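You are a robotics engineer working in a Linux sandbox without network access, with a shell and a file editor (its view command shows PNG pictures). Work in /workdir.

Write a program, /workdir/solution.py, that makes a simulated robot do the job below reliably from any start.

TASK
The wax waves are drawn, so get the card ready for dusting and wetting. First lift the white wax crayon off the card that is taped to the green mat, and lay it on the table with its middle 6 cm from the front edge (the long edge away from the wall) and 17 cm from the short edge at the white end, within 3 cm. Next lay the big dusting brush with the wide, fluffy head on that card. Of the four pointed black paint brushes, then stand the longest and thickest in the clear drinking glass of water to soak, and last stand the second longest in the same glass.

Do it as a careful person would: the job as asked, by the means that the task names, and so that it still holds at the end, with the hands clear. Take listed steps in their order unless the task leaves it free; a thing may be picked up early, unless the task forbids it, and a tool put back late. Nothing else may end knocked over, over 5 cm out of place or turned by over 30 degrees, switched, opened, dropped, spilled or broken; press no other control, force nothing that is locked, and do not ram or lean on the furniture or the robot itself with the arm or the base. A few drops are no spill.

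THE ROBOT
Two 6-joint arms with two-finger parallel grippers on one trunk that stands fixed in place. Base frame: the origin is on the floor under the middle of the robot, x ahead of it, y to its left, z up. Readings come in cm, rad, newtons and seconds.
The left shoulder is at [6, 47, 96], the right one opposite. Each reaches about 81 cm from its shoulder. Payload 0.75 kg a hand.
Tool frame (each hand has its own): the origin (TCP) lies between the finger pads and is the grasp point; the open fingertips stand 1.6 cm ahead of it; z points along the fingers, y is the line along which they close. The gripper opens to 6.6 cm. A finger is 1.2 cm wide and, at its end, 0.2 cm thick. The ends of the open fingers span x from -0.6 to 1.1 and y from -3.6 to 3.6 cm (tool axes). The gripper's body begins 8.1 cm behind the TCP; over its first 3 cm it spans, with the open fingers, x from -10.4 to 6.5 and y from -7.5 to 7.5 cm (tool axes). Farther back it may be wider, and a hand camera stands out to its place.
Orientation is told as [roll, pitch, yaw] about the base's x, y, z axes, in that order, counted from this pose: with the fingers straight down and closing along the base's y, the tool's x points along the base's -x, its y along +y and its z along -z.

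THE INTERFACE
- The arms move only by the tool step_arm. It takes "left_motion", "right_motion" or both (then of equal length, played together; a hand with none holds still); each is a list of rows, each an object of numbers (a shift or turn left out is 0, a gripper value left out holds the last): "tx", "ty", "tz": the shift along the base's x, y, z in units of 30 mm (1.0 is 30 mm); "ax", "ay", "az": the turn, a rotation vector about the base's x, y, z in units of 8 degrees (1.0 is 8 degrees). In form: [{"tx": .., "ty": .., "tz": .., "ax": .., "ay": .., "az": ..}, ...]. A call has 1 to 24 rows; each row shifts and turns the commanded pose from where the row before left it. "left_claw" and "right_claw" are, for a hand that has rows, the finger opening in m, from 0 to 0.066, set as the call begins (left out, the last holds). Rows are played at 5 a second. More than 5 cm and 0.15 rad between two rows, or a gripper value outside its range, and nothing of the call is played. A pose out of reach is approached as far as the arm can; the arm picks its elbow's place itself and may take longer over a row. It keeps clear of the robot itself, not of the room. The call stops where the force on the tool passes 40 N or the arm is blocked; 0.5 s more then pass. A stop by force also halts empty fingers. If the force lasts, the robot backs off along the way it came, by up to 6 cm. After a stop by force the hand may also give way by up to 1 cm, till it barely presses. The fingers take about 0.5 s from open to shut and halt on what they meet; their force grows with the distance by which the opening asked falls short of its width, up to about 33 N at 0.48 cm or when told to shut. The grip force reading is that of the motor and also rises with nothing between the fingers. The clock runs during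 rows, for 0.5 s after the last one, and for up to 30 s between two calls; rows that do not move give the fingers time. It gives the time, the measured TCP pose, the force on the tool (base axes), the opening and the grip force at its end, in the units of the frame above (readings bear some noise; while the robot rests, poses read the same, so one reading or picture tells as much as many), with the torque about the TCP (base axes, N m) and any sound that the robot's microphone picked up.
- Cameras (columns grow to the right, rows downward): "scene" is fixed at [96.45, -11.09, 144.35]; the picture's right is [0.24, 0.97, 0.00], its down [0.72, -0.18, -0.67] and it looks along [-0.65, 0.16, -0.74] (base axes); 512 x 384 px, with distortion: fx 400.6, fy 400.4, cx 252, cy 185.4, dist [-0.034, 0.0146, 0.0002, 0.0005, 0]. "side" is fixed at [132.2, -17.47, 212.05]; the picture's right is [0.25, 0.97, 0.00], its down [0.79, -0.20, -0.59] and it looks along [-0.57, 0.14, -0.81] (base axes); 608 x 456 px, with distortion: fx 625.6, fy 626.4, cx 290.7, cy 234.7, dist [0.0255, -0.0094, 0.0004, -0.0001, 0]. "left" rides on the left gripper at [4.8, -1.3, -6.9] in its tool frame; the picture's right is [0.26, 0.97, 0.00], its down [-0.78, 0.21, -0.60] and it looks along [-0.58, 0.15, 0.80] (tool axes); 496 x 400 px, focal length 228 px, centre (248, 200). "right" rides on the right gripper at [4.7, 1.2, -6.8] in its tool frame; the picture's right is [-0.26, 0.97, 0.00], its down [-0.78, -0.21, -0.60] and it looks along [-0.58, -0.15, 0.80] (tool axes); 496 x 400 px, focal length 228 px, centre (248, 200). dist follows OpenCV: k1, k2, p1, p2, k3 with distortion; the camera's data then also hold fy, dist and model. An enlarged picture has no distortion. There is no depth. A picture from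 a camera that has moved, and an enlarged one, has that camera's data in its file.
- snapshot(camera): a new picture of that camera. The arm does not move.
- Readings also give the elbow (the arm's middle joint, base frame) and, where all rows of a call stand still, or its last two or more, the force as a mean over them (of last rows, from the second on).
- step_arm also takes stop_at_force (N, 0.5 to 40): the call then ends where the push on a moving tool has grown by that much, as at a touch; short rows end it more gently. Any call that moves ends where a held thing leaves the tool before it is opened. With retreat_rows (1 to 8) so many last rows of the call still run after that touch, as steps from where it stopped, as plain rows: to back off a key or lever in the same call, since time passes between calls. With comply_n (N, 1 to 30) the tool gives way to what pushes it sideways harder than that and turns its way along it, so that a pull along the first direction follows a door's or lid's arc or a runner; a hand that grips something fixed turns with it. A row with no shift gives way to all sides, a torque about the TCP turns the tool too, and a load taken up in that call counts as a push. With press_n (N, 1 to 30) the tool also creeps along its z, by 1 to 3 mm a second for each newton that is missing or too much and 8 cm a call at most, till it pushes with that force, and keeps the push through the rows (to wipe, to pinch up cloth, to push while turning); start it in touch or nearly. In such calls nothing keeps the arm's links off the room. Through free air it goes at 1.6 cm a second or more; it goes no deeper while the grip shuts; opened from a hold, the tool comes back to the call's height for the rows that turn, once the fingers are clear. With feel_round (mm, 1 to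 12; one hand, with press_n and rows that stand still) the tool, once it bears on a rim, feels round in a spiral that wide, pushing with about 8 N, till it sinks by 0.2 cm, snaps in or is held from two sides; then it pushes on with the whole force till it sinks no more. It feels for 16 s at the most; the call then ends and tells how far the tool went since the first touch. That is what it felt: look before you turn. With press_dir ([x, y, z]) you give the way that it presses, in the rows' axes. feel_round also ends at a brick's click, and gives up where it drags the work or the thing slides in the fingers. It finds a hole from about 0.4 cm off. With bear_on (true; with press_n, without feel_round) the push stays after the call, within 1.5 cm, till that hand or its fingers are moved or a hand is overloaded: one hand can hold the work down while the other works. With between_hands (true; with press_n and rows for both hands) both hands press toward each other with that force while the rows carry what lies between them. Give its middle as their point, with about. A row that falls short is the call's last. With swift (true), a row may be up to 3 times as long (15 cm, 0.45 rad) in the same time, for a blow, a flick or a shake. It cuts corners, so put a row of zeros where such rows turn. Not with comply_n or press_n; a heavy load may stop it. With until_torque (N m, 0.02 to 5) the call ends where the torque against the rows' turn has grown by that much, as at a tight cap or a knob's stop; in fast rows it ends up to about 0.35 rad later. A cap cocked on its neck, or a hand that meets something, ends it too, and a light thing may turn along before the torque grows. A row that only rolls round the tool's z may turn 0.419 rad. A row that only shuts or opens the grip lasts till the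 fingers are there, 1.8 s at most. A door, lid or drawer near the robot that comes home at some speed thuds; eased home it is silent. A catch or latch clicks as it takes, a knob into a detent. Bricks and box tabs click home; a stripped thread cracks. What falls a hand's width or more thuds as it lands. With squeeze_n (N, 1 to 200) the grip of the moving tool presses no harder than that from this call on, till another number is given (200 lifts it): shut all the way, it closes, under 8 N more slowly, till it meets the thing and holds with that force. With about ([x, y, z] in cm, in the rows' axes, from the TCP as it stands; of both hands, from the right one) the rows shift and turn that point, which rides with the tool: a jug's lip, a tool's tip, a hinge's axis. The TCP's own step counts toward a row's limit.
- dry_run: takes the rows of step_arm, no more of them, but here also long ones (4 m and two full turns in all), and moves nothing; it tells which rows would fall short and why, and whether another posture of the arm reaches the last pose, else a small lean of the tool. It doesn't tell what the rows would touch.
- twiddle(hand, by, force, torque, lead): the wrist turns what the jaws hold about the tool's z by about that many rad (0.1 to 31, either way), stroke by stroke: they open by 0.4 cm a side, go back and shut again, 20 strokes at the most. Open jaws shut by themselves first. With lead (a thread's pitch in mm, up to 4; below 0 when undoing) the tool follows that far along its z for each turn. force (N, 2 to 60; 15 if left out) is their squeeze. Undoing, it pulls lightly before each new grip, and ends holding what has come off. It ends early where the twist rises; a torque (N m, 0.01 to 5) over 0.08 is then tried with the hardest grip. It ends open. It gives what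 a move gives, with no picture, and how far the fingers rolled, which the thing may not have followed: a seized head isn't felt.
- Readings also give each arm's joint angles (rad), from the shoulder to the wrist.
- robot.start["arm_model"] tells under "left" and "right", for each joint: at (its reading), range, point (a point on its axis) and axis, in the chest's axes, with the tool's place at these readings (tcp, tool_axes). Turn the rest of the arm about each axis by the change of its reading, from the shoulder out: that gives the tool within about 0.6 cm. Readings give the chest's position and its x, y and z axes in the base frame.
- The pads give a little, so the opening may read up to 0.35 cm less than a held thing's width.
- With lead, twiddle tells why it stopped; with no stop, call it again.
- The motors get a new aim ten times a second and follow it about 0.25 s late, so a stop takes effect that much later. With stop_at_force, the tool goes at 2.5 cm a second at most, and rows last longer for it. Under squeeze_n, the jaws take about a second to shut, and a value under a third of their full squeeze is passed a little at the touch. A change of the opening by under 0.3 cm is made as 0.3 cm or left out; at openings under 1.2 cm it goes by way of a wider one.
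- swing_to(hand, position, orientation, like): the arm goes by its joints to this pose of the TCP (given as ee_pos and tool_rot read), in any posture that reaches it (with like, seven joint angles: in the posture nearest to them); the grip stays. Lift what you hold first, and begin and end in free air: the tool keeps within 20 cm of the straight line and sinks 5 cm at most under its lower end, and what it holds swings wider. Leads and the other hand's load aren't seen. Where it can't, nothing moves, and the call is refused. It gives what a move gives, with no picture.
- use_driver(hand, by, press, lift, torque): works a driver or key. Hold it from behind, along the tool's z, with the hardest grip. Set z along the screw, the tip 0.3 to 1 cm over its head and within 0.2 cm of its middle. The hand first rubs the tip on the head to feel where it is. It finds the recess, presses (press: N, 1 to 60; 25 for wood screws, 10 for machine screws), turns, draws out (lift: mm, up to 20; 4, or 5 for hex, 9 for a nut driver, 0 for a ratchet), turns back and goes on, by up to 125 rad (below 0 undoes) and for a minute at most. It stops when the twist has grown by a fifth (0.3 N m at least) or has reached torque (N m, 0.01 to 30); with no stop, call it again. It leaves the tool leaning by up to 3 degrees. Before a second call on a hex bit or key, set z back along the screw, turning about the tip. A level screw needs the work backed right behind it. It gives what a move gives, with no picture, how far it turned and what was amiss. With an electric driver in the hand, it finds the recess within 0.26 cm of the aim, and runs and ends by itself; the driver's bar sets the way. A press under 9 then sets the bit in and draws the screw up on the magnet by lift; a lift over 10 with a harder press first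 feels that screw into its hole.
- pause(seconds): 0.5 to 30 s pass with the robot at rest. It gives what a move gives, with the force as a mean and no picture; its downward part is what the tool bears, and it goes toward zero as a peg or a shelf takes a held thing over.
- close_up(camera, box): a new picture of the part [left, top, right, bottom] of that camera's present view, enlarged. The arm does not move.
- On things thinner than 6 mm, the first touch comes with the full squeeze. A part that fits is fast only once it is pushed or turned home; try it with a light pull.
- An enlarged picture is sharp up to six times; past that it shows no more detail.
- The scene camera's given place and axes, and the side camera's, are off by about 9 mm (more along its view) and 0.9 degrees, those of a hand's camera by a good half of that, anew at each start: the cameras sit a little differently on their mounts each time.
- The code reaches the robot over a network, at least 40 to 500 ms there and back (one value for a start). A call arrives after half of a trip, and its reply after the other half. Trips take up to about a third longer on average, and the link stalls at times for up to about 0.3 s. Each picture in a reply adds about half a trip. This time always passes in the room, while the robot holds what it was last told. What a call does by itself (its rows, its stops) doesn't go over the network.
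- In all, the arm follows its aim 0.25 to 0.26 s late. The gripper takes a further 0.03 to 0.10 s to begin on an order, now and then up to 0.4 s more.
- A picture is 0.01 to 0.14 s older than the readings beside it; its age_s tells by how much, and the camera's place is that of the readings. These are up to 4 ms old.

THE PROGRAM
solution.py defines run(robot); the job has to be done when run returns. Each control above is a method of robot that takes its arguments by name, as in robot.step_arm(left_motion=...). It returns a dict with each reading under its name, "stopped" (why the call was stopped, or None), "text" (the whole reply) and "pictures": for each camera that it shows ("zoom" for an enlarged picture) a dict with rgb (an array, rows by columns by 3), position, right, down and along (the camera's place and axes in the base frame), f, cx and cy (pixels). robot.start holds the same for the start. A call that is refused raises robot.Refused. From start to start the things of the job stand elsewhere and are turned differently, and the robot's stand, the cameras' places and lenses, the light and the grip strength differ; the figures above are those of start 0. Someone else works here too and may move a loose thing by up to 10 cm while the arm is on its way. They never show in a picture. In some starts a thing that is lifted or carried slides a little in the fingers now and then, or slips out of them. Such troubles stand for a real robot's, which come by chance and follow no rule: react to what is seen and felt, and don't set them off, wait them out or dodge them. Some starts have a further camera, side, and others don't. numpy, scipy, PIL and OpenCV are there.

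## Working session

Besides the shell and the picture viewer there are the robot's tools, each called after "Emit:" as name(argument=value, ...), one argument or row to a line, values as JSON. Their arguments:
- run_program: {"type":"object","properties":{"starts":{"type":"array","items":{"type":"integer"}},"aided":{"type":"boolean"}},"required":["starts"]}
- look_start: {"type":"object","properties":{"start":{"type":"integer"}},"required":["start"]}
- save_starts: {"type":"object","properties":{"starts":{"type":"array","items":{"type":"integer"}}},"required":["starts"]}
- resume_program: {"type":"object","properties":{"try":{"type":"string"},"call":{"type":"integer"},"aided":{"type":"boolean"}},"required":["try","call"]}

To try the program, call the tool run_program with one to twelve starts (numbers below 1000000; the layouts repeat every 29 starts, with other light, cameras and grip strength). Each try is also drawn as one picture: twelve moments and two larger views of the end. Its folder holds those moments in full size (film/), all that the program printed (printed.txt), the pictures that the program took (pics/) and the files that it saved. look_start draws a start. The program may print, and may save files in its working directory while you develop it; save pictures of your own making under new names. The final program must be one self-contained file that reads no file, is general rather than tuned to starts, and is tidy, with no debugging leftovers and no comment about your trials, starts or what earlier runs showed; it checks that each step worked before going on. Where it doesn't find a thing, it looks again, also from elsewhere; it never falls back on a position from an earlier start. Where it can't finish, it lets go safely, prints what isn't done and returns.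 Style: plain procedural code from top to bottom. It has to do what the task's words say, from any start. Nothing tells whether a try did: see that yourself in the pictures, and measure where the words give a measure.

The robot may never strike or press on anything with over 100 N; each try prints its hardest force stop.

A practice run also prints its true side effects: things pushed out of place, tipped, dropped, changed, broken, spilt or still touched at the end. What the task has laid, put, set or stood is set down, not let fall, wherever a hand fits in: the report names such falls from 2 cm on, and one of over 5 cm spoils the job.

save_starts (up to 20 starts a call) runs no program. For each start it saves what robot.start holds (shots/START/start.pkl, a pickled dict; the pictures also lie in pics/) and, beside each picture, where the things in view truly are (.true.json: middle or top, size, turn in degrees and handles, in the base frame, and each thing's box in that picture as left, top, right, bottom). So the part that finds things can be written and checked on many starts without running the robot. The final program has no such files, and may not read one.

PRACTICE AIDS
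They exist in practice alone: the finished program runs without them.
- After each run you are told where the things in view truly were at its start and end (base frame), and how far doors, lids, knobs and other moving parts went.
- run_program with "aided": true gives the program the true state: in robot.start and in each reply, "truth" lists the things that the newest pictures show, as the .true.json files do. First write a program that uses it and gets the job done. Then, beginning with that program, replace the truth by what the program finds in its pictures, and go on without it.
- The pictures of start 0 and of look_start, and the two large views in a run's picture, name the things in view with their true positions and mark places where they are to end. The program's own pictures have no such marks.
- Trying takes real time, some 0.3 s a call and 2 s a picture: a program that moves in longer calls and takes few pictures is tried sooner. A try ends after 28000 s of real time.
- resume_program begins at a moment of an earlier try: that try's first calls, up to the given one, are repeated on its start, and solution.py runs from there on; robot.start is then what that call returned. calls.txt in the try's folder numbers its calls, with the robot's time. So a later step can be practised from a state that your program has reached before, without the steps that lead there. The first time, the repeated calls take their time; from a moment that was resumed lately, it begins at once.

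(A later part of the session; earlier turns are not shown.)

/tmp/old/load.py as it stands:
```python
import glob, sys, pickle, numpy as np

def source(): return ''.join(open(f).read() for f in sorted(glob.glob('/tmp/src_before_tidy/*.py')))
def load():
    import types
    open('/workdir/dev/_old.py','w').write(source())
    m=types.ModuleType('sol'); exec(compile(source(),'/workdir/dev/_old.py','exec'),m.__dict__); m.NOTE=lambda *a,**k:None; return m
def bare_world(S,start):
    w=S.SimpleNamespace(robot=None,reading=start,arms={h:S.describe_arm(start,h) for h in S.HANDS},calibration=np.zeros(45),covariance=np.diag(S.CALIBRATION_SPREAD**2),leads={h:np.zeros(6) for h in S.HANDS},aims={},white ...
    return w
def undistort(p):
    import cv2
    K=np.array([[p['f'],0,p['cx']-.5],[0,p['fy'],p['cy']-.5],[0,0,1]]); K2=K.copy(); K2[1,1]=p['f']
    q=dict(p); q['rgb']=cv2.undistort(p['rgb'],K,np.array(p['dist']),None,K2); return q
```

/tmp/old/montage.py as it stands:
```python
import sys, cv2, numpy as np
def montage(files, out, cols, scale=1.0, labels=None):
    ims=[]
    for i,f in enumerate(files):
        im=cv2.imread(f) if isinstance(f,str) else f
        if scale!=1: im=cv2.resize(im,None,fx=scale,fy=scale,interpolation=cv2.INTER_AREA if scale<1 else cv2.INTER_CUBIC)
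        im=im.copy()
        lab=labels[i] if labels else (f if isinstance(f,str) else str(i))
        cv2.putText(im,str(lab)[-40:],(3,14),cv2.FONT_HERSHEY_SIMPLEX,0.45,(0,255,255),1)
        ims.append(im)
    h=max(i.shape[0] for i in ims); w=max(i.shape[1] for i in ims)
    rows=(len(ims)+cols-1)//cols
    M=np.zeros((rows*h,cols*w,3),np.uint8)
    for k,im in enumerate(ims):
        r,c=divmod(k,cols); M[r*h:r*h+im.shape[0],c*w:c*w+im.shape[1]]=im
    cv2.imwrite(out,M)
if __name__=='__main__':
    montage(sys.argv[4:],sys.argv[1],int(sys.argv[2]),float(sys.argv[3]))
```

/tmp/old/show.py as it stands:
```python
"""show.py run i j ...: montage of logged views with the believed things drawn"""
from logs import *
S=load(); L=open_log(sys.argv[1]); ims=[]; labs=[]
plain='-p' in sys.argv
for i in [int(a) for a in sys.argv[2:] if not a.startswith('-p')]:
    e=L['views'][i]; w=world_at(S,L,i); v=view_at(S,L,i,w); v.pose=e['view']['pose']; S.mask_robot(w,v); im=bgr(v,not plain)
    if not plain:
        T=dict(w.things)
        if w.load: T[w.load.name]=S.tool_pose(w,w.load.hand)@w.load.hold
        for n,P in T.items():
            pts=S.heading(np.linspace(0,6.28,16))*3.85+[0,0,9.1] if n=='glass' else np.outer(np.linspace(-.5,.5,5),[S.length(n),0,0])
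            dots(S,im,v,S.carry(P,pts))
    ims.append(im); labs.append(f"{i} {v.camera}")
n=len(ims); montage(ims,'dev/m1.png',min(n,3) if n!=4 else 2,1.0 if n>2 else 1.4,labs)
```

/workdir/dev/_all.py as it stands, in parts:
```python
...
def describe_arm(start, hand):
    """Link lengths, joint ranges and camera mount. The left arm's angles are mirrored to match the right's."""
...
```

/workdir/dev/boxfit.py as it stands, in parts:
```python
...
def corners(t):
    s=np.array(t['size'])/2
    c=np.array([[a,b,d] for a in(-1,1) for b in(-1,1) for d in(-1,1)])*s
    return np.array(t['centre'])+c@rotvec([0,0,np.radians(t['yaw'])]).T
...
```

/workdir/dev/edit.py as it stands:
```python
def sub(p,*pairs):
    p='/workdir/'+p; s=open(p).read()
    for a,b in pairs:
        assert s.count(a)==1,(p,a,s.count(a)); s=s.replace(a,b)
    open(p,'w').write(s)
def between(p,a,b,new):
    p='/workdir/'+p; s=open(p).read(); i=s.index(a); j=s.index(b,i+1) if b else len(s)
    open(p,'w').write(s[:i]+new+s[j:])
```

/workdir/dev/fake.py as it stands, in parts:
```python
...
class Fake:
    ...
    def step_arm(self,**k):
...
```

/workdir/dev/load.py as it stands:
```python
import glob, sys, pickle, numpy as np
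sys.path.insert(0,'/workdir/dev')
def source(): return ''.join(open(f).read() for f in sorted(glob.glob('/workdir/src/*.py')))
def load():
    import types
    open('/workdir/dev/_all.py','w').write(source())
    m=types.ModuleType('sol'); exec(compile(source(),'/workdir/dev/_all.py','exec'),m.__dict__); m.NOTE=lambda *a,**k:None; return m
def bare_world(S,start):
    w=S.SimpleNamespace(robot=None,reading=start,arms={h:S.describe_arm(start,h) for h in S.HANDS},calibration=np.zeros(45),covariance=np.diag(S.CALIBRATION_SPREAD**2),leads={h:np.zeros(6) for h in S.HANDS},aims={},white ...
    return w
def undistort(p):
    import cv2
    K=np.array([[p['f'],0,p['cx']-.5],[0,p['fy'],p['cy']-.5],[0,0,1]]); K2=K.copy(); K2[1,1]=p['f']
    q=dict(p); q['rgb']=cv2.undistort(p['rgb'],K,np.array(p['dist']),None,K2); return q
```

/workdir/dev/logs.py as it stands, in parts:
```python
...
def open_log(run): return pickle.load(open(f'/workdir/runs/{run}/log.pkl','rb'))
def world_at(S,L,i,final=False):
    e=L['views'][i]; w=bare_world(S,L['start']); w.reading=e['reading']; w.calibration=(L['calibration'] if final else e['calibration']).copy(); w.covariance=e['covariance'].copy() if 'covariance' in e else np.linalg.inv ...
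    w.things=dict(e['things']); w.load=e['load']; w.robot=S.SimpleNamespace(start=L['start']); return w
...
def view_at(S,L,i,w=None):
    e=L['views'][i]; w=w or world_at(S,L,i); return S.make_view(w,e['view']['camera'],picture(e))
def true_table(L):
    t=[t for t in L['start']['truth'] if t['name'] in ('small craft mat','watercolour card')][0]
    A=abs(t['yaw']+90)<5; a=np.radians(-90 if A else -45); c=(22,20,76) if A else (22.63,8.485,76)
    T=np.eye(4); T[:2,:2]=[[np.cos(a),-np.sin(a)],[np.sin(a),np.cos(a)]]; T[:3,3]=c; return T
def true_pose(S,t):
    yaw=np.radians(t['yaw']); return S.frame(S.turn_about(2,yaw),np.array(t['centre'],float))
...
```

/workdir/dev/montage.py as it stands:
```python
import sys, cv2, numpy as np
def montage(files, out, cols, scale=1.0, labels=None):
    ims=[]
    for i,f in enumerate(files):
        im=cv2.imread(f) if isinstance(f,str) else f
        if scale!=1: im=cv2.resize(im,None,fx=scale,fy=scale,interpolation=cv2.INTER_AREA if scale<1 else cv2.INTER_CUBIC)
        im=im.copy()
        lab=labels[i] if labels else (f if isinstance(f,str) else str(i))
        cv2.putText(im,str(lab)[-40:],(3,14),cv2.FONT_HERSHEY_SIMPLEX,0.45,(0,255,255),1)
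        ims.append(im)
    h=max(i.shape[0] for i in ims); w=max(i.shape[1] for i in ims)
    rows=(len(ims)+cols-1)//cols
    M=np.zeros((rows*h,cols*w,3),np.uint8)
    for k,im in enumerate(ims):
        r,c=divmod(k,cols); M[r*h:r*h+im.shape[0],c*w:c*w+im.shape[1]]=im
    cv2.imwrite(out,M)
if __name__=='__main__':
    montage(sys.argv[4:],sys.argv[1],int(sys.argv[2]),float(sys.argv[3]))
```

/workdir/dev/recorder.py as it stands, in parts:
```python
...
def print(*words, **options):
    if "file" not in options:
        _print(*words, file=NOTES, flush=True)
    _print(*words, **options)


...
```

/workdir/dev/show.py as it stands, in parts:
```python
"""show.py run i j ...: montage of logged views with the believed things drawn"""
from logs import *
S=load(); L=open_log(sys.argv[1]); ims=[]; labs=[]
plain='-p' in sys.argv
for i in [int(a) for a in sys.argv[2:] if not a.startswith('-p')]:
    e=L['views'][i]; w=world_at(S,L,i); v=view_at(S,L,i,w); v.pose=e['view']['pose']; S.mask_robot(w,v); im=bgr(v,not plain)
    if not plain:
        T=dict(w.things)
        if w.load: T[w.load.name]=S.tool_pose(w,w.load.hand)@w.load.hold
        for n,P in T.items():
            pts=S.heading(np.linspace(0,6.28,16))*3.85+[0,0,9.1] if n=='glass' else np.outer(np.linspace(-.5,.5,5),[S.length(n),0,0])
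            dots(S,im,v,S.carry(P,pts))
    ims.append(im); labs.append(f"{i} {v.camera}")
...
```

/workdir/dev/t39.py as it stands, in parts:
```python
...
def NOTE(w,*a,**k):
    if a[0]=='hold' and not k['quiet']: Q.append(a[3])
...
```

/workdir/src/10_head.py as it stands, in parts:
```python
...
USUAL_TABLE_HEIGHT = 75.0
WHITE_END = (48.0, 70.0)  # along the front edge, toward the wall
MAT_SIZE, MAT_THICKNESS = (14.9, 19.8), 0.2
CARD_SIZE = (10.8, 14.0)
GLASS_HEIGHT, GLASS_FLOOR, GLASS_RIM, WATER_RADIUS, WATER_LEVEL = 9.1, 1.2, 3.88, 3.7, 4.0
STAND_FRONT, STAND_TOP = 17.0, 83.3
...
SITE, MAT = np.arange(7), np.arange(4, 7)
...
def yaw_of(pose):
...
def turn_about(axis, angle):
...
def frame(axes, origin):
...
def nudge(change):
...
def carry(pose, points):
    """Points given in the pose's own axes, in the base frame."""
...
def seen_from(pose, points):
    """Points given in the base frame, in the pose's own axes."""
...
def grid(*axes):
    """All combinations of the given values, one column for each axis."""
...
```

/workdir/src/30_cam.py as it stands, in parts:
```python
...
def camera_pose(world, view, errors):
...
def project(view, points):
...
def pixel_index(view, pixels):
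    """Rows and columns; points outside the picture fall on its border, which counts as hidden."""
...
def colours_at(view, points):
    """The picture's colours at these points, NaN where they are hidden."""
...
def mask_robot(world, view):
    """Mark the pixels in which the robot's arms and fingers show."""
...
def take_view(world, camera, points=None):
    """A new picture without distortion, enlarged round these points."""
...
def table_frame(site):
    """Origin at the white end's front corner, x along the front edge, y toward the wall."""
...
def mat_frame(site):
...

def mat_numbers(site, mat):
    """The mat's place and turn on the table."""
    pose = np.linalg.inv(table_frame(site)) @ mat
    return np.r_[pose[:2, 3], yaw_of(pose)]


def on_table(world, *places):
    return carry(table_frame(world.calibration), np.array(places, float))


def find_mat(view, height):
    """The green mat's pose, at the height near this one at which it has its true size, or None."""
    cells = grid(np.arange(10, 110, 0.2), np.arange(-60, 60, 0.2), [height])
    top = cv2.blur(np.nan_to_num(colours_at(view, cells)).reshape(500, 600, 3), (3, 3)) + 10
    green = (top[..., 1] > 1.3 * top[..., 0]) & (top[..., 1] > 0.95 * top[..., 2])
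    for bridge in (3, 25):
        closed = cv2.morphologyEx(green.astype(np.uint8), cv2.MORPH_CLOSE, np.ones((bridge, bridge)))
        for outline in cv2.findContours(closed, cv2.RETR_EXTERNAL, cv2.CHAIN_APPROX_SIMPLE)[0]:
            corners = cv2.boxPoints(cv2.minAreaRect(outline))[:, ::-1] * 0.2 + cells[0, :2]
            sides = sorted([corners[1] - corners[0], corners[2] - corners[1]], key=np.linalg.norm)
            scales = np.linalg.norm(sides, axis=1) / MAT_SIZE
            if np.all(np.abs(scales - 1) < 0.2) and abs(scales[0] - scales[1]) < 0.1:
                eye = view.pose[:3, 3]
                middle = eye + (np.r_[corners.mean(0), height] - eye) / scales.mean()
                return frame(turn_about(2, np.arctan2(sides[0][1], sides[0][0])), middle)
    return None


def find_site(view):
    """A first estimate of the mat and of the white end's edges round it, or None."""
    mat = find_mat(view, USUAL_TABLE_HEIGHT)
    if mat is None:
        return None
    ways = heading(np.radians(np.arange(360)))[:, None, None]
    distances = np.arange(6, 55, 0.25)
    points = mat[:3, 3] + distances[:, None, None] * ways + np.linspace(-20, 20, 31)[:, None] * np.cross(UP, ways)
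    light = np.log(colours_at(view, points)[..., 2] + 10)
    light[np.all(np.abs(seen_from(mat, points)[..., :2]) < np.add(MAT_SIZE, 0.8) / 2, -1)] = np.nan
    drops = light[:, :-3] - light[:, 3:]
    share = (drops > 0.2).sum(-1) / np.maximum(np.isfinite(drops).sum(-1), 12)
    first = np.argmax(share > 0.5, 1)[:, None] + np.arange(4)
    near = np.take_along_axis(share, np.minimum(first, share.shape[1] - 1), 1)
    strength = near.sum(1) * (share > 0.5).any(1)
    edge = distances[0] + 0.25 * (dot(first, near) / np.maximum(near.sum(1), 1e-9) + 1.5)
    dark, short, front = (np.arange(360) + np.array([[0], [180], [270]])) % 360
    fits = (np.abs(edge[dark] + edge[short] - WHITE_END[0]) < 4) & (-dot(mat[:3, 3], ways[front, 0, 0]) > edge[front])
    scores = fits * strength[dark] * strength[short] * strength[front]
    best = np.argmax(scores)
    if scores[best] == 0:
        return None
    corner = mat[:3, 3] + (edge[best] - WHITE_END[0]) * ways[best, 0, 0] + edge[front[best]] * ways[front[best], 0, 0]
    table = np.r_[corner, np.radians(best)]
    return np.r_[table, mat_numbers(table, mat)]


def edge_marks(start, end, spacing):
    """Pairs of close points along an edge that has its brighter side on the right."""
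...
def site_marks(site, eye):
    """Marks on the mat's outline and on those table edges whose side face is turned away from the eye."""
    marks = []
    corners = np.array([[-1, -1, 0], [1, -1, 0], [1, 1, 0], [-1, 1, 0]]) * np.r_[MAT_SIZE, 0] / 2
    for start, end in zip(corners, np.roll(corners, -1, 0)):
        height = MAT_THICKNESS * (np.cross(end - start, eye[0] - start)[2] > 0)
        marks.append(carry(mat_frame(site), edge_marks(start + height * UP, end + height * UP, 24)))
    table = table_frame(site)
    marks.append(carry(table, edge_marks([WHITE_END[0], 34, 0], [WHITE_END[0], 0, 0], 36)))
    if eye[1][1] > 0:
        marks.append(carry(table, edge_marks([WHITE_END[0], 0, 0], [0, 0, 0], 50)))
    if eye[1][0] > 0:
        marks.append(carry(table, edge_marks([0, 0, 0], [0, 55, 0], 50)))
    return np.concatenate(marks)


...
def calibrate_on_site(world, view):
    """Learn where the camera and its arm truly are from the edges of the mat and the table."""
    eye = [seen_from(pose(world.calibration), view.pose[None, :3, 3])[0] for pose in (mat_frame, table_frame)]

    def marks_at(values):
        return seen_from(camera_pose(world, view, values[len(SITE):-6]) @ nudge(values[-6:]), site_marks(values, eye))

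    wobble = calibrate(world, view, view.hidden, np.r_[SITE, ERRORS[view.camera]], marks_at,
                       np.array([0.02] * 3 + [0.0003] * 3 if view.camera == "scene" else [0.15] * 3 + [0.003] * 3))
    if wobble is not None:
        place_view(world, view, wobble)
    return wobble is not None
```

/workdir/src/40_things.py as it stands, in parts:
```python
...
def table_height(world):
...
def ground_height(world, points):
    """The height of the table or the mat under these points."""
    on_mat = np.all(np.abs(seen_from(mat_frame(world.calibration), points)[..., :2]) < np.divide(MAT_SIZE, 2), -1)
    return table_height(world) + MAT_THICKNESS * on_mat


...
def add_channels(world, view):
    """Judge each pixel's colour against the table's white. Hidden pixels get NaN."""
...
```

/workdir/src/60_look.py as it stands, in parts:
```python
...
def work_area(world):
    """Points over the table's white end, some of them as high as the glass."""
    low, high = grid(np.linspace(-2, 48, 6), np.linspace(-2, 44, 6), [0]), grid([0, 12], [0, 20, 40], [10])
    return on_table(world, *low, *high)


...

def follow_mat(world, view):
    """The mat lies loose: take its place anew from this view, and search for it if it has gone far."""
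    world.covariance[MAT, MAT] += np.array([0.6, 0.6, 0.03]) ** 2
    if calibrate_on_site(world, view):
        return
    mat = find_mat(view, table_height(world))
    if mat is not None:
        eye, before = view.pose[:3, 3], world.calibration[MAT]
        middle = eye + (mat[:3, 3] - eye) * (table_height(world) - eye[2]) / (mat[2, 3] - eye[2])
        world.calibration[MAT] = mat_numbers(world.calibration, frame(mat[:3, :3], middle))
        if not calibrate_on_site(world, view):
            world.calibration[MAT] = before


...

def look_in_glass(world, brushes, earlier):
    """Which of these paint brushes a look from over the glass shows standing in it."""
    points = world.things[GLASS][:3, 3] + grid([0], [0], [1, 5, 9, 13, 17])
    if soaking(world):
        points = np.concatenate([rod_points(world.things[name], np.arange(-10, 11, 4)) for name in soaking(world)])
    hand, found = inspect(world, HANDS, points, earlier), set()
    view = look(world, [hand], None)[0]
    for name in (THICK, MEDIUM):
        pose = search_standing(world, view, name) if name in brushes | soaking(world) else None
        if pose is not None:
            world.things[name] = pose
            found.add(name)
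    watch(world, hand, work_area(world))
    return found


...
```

```bash
cd /workdir && export OPENBLAS_NUM_THREADS=1 && cat > dev/t47.py <<'E'
"""free-air force against posture"""
from logs import *
S=load(); R=[]
for d in sorted(glob.glob('runs/01[6-9]*')+glob.glob('runs/02*')):
    try: L=open_log(d[5:])
    except Exception: continue
    arms={h:S.describe_arm(L['start'],h) for h in S.HANDS}
    for m in L['moves']:
        a=m['arguments']; h=[k for k in a if k.endswith('_motion')][0][:-7]; r=m['reply']; arm=arms[h]
        q=np.array(r[h+'_joint angles'])[arm.joints]*arm.signs; F=np.array(r[h+'_ft_force'])
        if r[h+'_ee_pos'][2]>80: R.append((q[2]-arm.crank,q[4],np.linalg.norm(F),int(d[5:8])*1000+int(d.split('start')[1])%1000,m['call']))
        if r['stopped'] and 'force' in r['stopped']: print(d,m['call'],h,q,F,r[h+'_ee_pos'])
R=np.array(R); pickle.dump(R,open('/tmp/forces.pkl','wb'))
for lo,hi in zip([0,.3,.4,.5,.6,.7,.8,1,1.3],[.3,.4,.5,.6,.7,.8,1,1.3,3]):
    m=(R[:,0]>=lo)&(R[:,0]<hi)&(R[:,1]>.5)
    if m.any(): print('elbow',lo,hi,m.sum(),np.percentile(R[m,2],[50,90,100]))
for lo,hi in zip([0,.3,.4,.5,.6,.8,1],[.3,.4,.5,.6,.8,1,3]):
    m=(R[:,1]>=lo)&(R[:,1]<hi)&(R[:,0]>.8)
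    if m.any(): print('wrist',lo,hi,m.sum(),np.percentile(R[m,2],[50,90,100]))
print(R[np.argsort(-R[:,2])[:15]])
E
python dev/t47.py
```

```text
runs/017_start13 73 right [ 1.02  0.65  1.62 -0.23  0.7  -2.18] [0.1 0.6 0.7] [34.62, -6.39, 77.72]
runs/017_start14 74 right [ 0.98  0.67  1.56 -0.15  0.85 -2.12] [0.1 0.9 3.8] [34.69, -8.07, 77.73]
runs/019_start19 43 right [ 0.56  1.19  0.55  0.24  0.96 -1.86] [26.7 16.7  0.3] [61.57, -7.26, 78.68]
runs/023_start30 203 right [ 0.88  1.    0.6  -0.41  0.94 -1.13] [-21.9 -27.5  -1.4] [55.23, 2.83, 90.8]
runs/023_start56 182 right [1.01 0.93 0.64 0.81 0.84 2.57] [-4.5 -6.7 -1. ] [34.47, 18.93, 99.18]
elbow 0.3 0.4 10 [26.88 34.56 37.04]
elbow 0.4 0.5 23 [29.2  33.57 35.18]
elbow 0.5 0.6 44 [25.35 33.03 35.83]
elbow 0.6 0.7 64 [25.31 31.19 35.66]
elbow 0.7 0.8 103 [22.79 28.8  32.93]
elbow 0.8 1 205 [20.92 26.32 29.88]
elbow 1 1.3 431 [17.58 21.97 27.57]
elbow 1.3 3 1718 [11.06 16.41 21.38]
wrist 0.3 0.4 2 [10.12 13.34 14.15]
wrist 0.4 0.5 29 [11.82 19.5  22.99]
wrist 0.5 0.6 126 [12.55 19.82 28.41]
wrist 0.6 0.8 436 [12.28 20.88 29.88]
wrist 0.8 1 479 [11.86 21.14 29.82]
wrist 1 3 1313 [11.93 19.47 29.01]
[[    0.4      0.87    37.04 23056.     183.  ]
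 [    0.55     0.92    35.83 18015.     211.  ]
 [    0.55     0.79    35.79 23030.     232.  ]
 [    0.67     0.89    35.66 21027.     163.  ]
 [    0.55     0.78    35.63 21028.      79.  ]
 [    0.41     0.94    35.18 23030.     203.  ]
 [    0.39     1.84    34.29 19020.      21.  ]
 [    0.69     0.94    34.17 17012.      46.  ]
 [    0.61     0.95    34.11 19019.      44.  ]
 [    0.66     0.74    33.95 23056.     216.  ]
 [    0.45     1.73    33.92 16009.      21.  ]
 [    0.48     1.57    33.68 18017.      13.  ]
 [    0.6      0.72    33.28 19023.      75.  ]
 [    0.46     1.74    33.15 18017.      21.  ]
 [    0.56     1.81    33.06 20024.      21.  ]]
```

```bash
cd /workdir && export OPENBLAS_NUM_THREADS=1 && sed -n 110,116p runs/023_start56/calls.txt | cut -c1-200; python - <<'E'
import sys; sys.path.insert(0,'dev')
from logs import *
L=open_log('023_start56'); m=[m for m in L['moves'] if m['call']==114][0]
rows=m['arguments']['left_motion']
open('solution.py','w').write('''ROWS=%r
def run(robot):
    def show(r):
        s=robot.snapshot(camera="left")
        t=[t for t in s["truth"] if t["name"]=="thick paint brush"]
        print(r["clock"], r["left_ee_pos"], r["left_gripper_width"], r["left_grip_force"], r["stopped"], [(x.get("centre"),x.get("yaw"),x.get("tilt")) for x in t])
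    show(dict(robot.start,stopped=None))
    for row in ROWS:
        show(robot.step_arm(left_motion=[row]))
'''%rows)
E
python dev/show.py 023_start53 21 22 23 24
```

```text
110 216.9 s step_arm
111 217.9 s step_arm
112 219.4 s step_arm
113 221.0 s step_arm
114 223.9 s step_arm
115 227.9 s step_arm
116 229.3 s step_arm
```

Emit:
resume_program(
  try="023_start56",
  call=113,
  aided=true,
)

```text
start 56: the program ran to its end; ended at 235 s after 19 calls; force stops 0; side effects: none; picture: runs/024_start56/film.png
truly, at the start (base frame, cm): white wax crayon middle [37.9, -17.8, 76.7], turned 79.0 degrees; front of the craft table top [35.5, -55.0, 76.0], turned -90.0 degrees; soft dusting brush middle [29.1, -7.2, 77.0], turned -7.0 degrees; watercolour card middle [38.8, -18.9, 76.2], turned -90.0 degrees; thick paint brush middle [48.7, 4.1, 76.6], turned 87.0 degrees; brush glass top [28.8, 16.4, 77.2], turned -175.0 degrees; medium paint brush middle [35.1, 2.2, 76.4], turned 23.0 degrees; brush glass middle [28.8, 16.4, 80.6], turned -175.0 degrees; bottom-edge tape strip middle [31.8, -18.9, 76.2], turned -90.0 degrees; left-edge tape strip middle [39.0, -13.5, 76.3], turned 180.0 degrees; small craft mat middle [39.0, -19.0, 76.1], turned -90.0 degrees; right-edge tape strip middle [38.9, -24.4, 76.3], turned -180.0 degrees; top-edge tape strip middle [45.7, -18.9, 76.2], turned -90.0 degrees; flat greeting card middle [59.0, -2.0, 76.0], turned -93.0 degrees; practice card middle [61.0, -16.0, 76.0], turned -86.0 degrees
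truly, at the end (base frame, cm): white wax crayon middle [28.4, 3.4, 76.4], turned 29.0 degrees; front of the craft table top [35.5, -55.0, 76.0], turned -90.0 degrees; soft dusting brush middle [40.8, -18.8, 77.2], turned 180.0 degrees; watercolour card middle [39.4, -18.7, 76.2], turned -90.0 degrees; thick paint brush middle [48.9, 4.6, 76.6], turned 85.0 degrees; brush glass top [28.8, 16.4, 77.2], turned -175.0 degrees; medium paint brush middle [35.1, 2.2, 76.4], turned 23.0 degrees; flat greeting card middle [59.0, -2.0, 76.0], turned -93.0 degrees; left-edge tape strip middle [39.5, -13.2, 76.3], turned -180.0 degrees; brush glass middle [28.8, 16.4, 80.6], turned -175.0 degrees; top-edge tape strip middle [46.3, -18.7, 76.2], turned -90.0 degrees; practice card middle [61.0, -16.0, 76.0], turned -86.0 degrees; small craft mat middle [39.6, -18.8, 76.1], turned -90.0 degrees; bottom-edge tape strip middle [32.4, -18.7, 76.2], turned -90.0 degrees; right-edge tape strip middle [39.5, -24.2, 76.3], turned -179.0 degrees; fine paint brush middle [62.2, -32.7, 76.3], turned 4.0 degrees
221.0 [48.47, 0.69, 78.21] 0.97 20.4 None [([49.2, 4.1, 76.8], 87.0, 9)]
222.4 [48.43, 0.72, 78.02] 0.97 20.1 None [([49.2, 4.1, 76.6], 87.0, 9)]
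223.7 [48.33, 0.88, 78.0] 0.97 20.1 None [([49.0, 4.3, 76.6], 87.0, 9)]
225.1 [48.06, 1.25, 78.41] 0.97 20.3 None [([48.7, 4.7, 77.1], 87.0, 8)]
226.4 [47.93, 1.44, 79.58] 0.97 19.8 None [([48.6, 4.8, 78.2], 87.0, 8)]
228.7 [47.8, 1.72, 80.68] 0.0 13.9 stopped in row 1 (left hand): the held thing left the tool; the commanded pose is now the measured one [([48.9, 4.6, 76.6], 85.0, 0)]
230.4 [47.62, 1.9, 80.6] 0.0 13.8 stopped in row 1 (left hand): the held thing left the tool; the commanded pose is now the measured one [([48.9, 4.6, 76.6], 85.0, 0)]
231.7 [47.41, 2.13, 80.4] 0.0 14.1 None [([48.9, 4.6, 76.6], 85.0, 0)]
233.1 [47.25, 2.3, 80.43] 0.0 14.3 None [([48.9, 4.6, 76.6], 85.0, 0)]
234.4 [47.24, 2.33, 80.49] 0.0 14.8 None [([48.9, 4.6, 76.6], 85.0, 0)]
```

View /workdir/dev/m1.png

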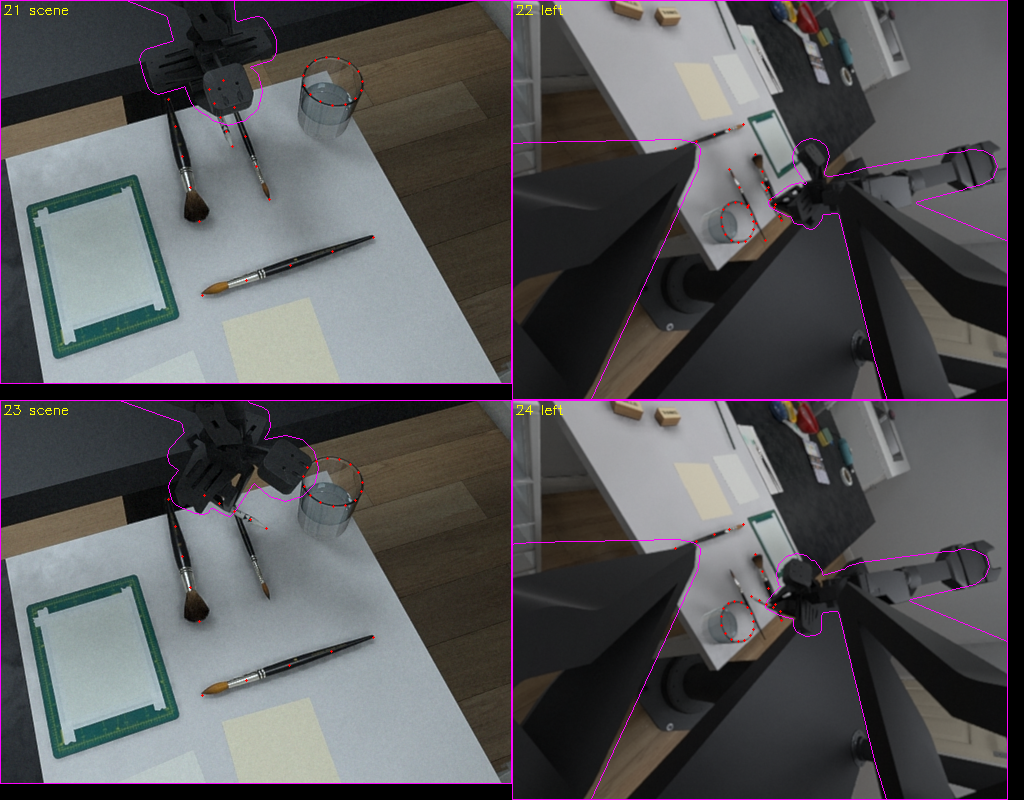

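```bash
cd /workdir && export OPENBLAS_NUM_THREADS=1 && python dev/show.py 023_start69 -p 29 31 34 45 50 63
```

```text
(no output)
```

View /workdir/dev/m1.png

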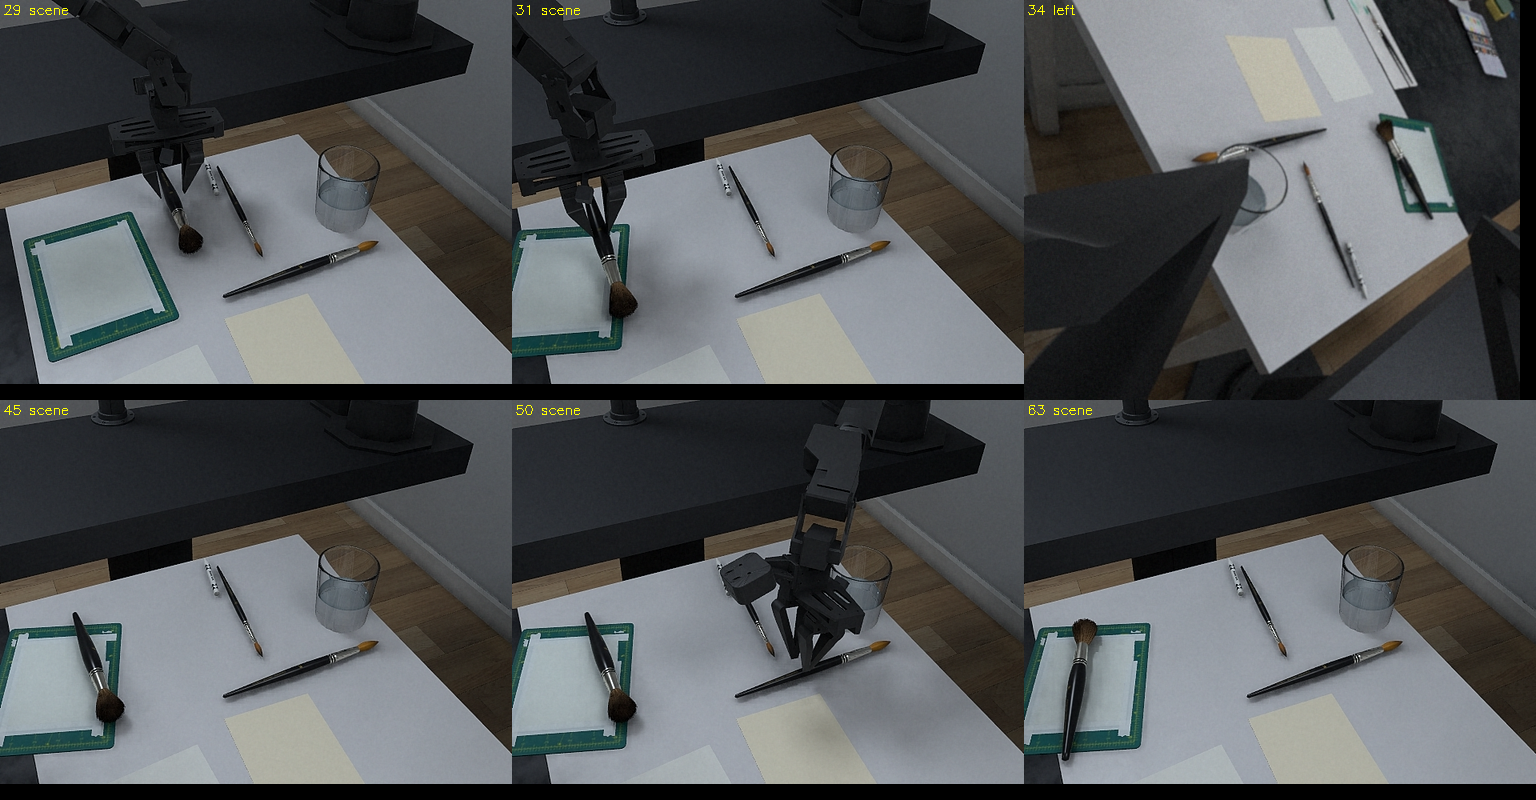

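```bash
cd /workdir && export OPENBLAS_NUM_THREADS=1 && python - <<'E'
import sys; sys.path.insert(0,'dev')
from edit import *
sub('src/10_head.py',('''CARD_SIZE = (10.8, 14.0)
''','''MAT_CORNERS = np.array([[-1, -1, 0], [1, -1, 0], [1, 1, 0], [-1, 1, 0]]) * np.r_[MAT_SIZE, 0] / 2
CARD_SIZE = (10.8, 14.0)
'''))
sub('src/30_cam.py',
('''def on_table(world, *places):
    return carry(table_frame(world.calibration), np.array(places, float))

''','''def on_table(world, *places):
    return carry(table_frame(world.calibration), np.array(places, float))


def mat_inset(mat, points):
    """How far points lie inside the outline of the mat at this pose."""
    return (np.divide(MAT_SIZE, 2) - np.abs(seen_from(mat, points)[..., :2])).min(-1)


def is_green(colours):
    red, green, blue = np.moveaxis(colours + 10, -1, 0)
    return (green > 1.3 * red) & (green > 0.95 * blue)

'''),
('''    top = cv2.blur(np.nan_to_num(colours_at(view, cells)).reshape(500, 600, 3), (3, 3)) + 10
    green = (top[..., 1] > 1.3 * top[..., 0]) & (top[..., 1] > 0.95 * top[..., 2])
''','''    green = is_green(cv2.blur(np.nan_to_num(colours_at(view, cells)).reshape(500, 600, 3), (3, 3)))
'''),
("light[np.all(np.abs(seen_from(mat, points)[..., :2]) < np.add(MAT_SIZE, 0.8) / 2, -1)] = np.nan","light[mat_inset(mat, points) > -0.4] = np.nan"),
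('''    corners = np.array([[-1, -1, 0], [1, -1, 0], [1, 1, 0], [-1, 1, 0]]) * np.r_[MAT_SIZE, 0] / 2
    for start, end in zip(corners, np.roll(corners, -1, 0)):
''','''    for start, end in zip(MAT_CORNERS, np.roll(MAT_CORNERS, -1, 0)):
'''),
('''    eye = [seen_from(pose(world.calibration), view.pose[None, :3, 3])[0] for pose in (mat_frame, table_frame)]

    def marks_at(values):
        return seen_from(camera_pose(world, view, values[len(SITE):-6]) @ nudge(values[-6:]), site_marks(values, eye))
''','''    mat, table = mat_frame(world.calibration), table_frame(world.calibration)
    eye = [seen_from(pose, view.pose[None, :3, 3])[0] for pose in (mat, table)]
    points = site_marks(world.calibration, eye)[:, 0]
    along, inward, _ = seen_from(table, points).T
    apart = (mat_inset(mat, points) < -0.6) | (np.minimum(WHITE_END[0] - along, inward) > 0.6)

    def marks_at(values):
        camera = camera_pose(world, view, values[len(SITE):-6]) @ nudge(values[-6:])
        return seen_from(camera, site_marks(values, eye)[apart])
'''))
sub('src/40_things.py',
('''    on_mat = np.all(np.abs(seen_from(mat_frame(world.calibration), points)[..., :2]) < np.divide(MAT_SIZE, 2), -1)
    return table_height(world) + MAT_THICKNESS * on_mat
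''','''    return table_height(world) + MAT_THICKNESS * (mat_inset(mat_frame(world.calibration), points) > 0)
'''))
between('src/60_look.py','def follow_mat(','def look_in_glass(','''def mat_evidence(world, view, numbers):
    """For places and turns of the mat: the shares of its outline that show green just inside, and that show at all."""
    sides = zip(MAT_CORNERS, np.roll(MAT_CORNERS, -1, 0))
    outline = np.concatenate([edge_marks(start, end, 9)[:, 0] for start, end in sides])
    rings = outline * (1 + np.outer([-2.0, -0.8, 1.2], 1 / np.r_[MAT_SIZE, 1]))[:, None]
    mats = table_frame(world.calibration) @ frame(turn_about(2, numbers[:, 2]), numbers * [1, 1, 0])
    index = pixel_index(view, project(view, carry(mats[:, None], rings)))
    green, shown = is_green(cv2.blur(view.rgb, (2, 2)))[index], ~view.hidden[index].any(1)
    return (green[:, :2].any(1) & ~green[:, 2] & shown).mean(-1), shown.mean(-1)


def follow_mat(world, view):
    """The mat lies loose. If its border doesn't show where it was, search for it in a wider view."""
    world.covariance[MAT, MAT] += np.array([0.6, 0.6, 0.03]) ** 2
    score, shown = np.ravel(mat_evidence(world, view, world.calibration[None, MAT]))
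    NOTE(world, "mat", score, shown, quiet=score > 0.85 * shown)
    if score > 0.7 * shown:
        return
    wide = take_view(world, view.camera, carry(mat_frame(world.calibration), 2.5 * MAT_CORNERS))
    shifts = np.arange(-12, 12.1, 0.6)
    trials = world.calibration[MAT] + grid(shifts, shifts, np.arange(-0.84, 0.85, 0.06))
    scores, shown = np.concatenate([mat_evidence(world, wide, part) for part in np.array_split(trials, 10)], -1)
    best = np.argmax(scores + 0.3 * (1 - shown))
    NOTE(world, "mat search", trials[best] - world.calibration[MAT], scores[best], shown[best])
    if scores[best] > max(0.7 * shown[best], 0.3):
        world.calibration[MAT] = trials[best]
        calibrate_on_site(world, wide)


def look(world, cameras, points):
    """New views of these points, each set right by the table's edges where they show."""
    views = [take_view(world, camera, points) for camera in cameras]
    for view in views:
        if view.camera == "scene":
            follow_mat(world, view)
        calibrate_on_site(world, view)
        add_channels(world, view)
    return views


''')
between('src/30_cam.py','def mat_numbers(','def on_table(','')
sub('src/30_cam.py',('''    return np.r_[table, mat_numbers(table, mat)]
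''','''    mat = np.linalg.inv(table_frame(table)) @ mat
    return np.r_[table, mat[:2, 3], yaw_of(mat)]
'''),
('''def find_mat(view, height):
    """The green mat's pose, at the height near this one at which it has its true size, or None."""
    cells = grid(np.arange(10, 110, 0.2), np.arange(-60, 60, 0.2), [height])''','''def find_mat(view):
    """The green mat's pose, at the height at which it has its true size, or None."""
    cells = grid(np.arange(10, 110, 0.2), np.arange(-60, 60, 0.2), [USUAL_TABLE_HEIGHT])'''),
("np.r_[corners.mean(0), height] - eye","np.r_[corners.mean(0), USUAL_TABLE_HEIGHT] - eye"),
("find_mat(view, USUAL_TABLE_HEIGHT)","find_mat(view)"))
sub('src/60_look.py',('''    """Points over the table's white end, some of them as high as the glass."""
    low, high = grid(np.linspace(-2, 48, 6), np.linspace(-2, 44, 6), [0]), grid([0, 12], [0, 20, 40], [10])
    return on_table(world, *low, *high)
''','''    """Points over the table's white end, some of them as high as the glass, and the mat's corners."""
    low, high = grid(np.linspace(-2, 48, 6), np.linspace(-2, 44, 6), [0]), grid([0, 12], [0, 20, 40], [10])
    return np.r_[on_table(world, *low, *high), carry(mat_frame(world.calibration), 1.2 * MAT_CORNERS)]
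'''))
E
cat > dev/t48.py <<'E'
"""mat evidence in logged scene views"""
from logs import *
import time
S=load(); R=[]
for run in sys.argv[1:]:
    L=open_log(run)
    for i,e in enumerate(L['views']):
        if i<11 or e['view']['camera']!='scene': continue
        w=world_at(S,L,i); v=view_at(S,L,i,w); v.pose=e['view']['pose']; S.mask_robot(w,v)
        t=e['truth'].get('small craft mat') or e['truth'].get('watercolour card')
        P=np.linalg.inv(true_table(L))@true_pose(S,t); true=np.r_[P[:2,3],S.yaw_of(P)]
        s,sh=np.ravel(S.mat_evidence(w,v,w.calibration[None,S.MAT]))
        if sh<.2: continue
        S.take_view=lambda *a:v; before=w.calibration[S.MAT].copy(); w.calibration[S.MAT]+=[4,-5,.3]; t0=time.time()
        S.follow_mat(w,v); ok=S.calibrate_on_site(w,v); err=w.calibration[S.MAT]-true; err[2]=np.degrees(np.arcsin(np.sin(err[2])))
        R.append((s/sh,sh,*np.abs(err),ok,time.time()-t0))
        if s<.8*sh or np.abs(err[:2]).max()>.6 or abs(err[2])>2: print(run,i,'%.2f %.2f'%(s,sh),'refound err',err,ok)
print(np.percentile(np.array(R),[0,5,50,95,100],axis=0))
E
python dev/t48.py 023_start69 023_start30 022_start33 021_start27
```

```text
023_start69 12 0.22 0.22 refound err [  4.15  -4.94 -17.17] False
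023_start69 20 0.78 1.00 refound err [ 0.18  0.1  -0.02] True
023_start69 31 0.14 0.89 refound err [ 0.13  0.01 -0.01] True
023_start69 33 0.22 1.00 refound err [ 0.13 -0.    0.01] True
023_start69 36 0.08 0.81 refound err [ 0.12 -0.04  0.01] True
023_start69 37 0.14 0.86 refound err [ 0.12  0.01 -0.03] True
023_start69 39 0.14 0.75 refound err [ 0.12  0.02 -0.04] True
023_start69 41 0.17 0.86 refound err [0.11 0.09 0.47] True
023_start69 43 0.17 0.81 refound err [0.11 0.1  0.46] True
023_start69 45 0.22 1.00 refound err [0.19 0.03 0.25] True
023_start69 48 0.22 1.00 refound err [0.19 0.03 0.26] True
023_start69 50 0.22 1.00 refound err [0.19 0.03 0.26] True
023_start69 59 0.28 0.53 refound err [ 0.16  0.05 -0.04] True
023_start69 61 0.19 0.44 refound err [ 0.16  0.05 -0.04] True
022_start33 20 0.75 1.00 refound err [0.21 0.07 0.04] True
021_start27 40 0.25 0.28 refound err [  4.14  -4.99 -17.14] False
[[ 0.1   0.22  0.11  0.    0.    0.    0.39]
 [ 0.22  0.44  0.12  0.01  0.01  1.    0.48]
 [ 0.97  1.    0.14  0.04  0.11  1.    0.52]
 [ 1.    1.    0.24  0.22  0.25  1.    0.55]
 [ 1.    1.    4.15  4.99 17.17  1.    0.59]]
```

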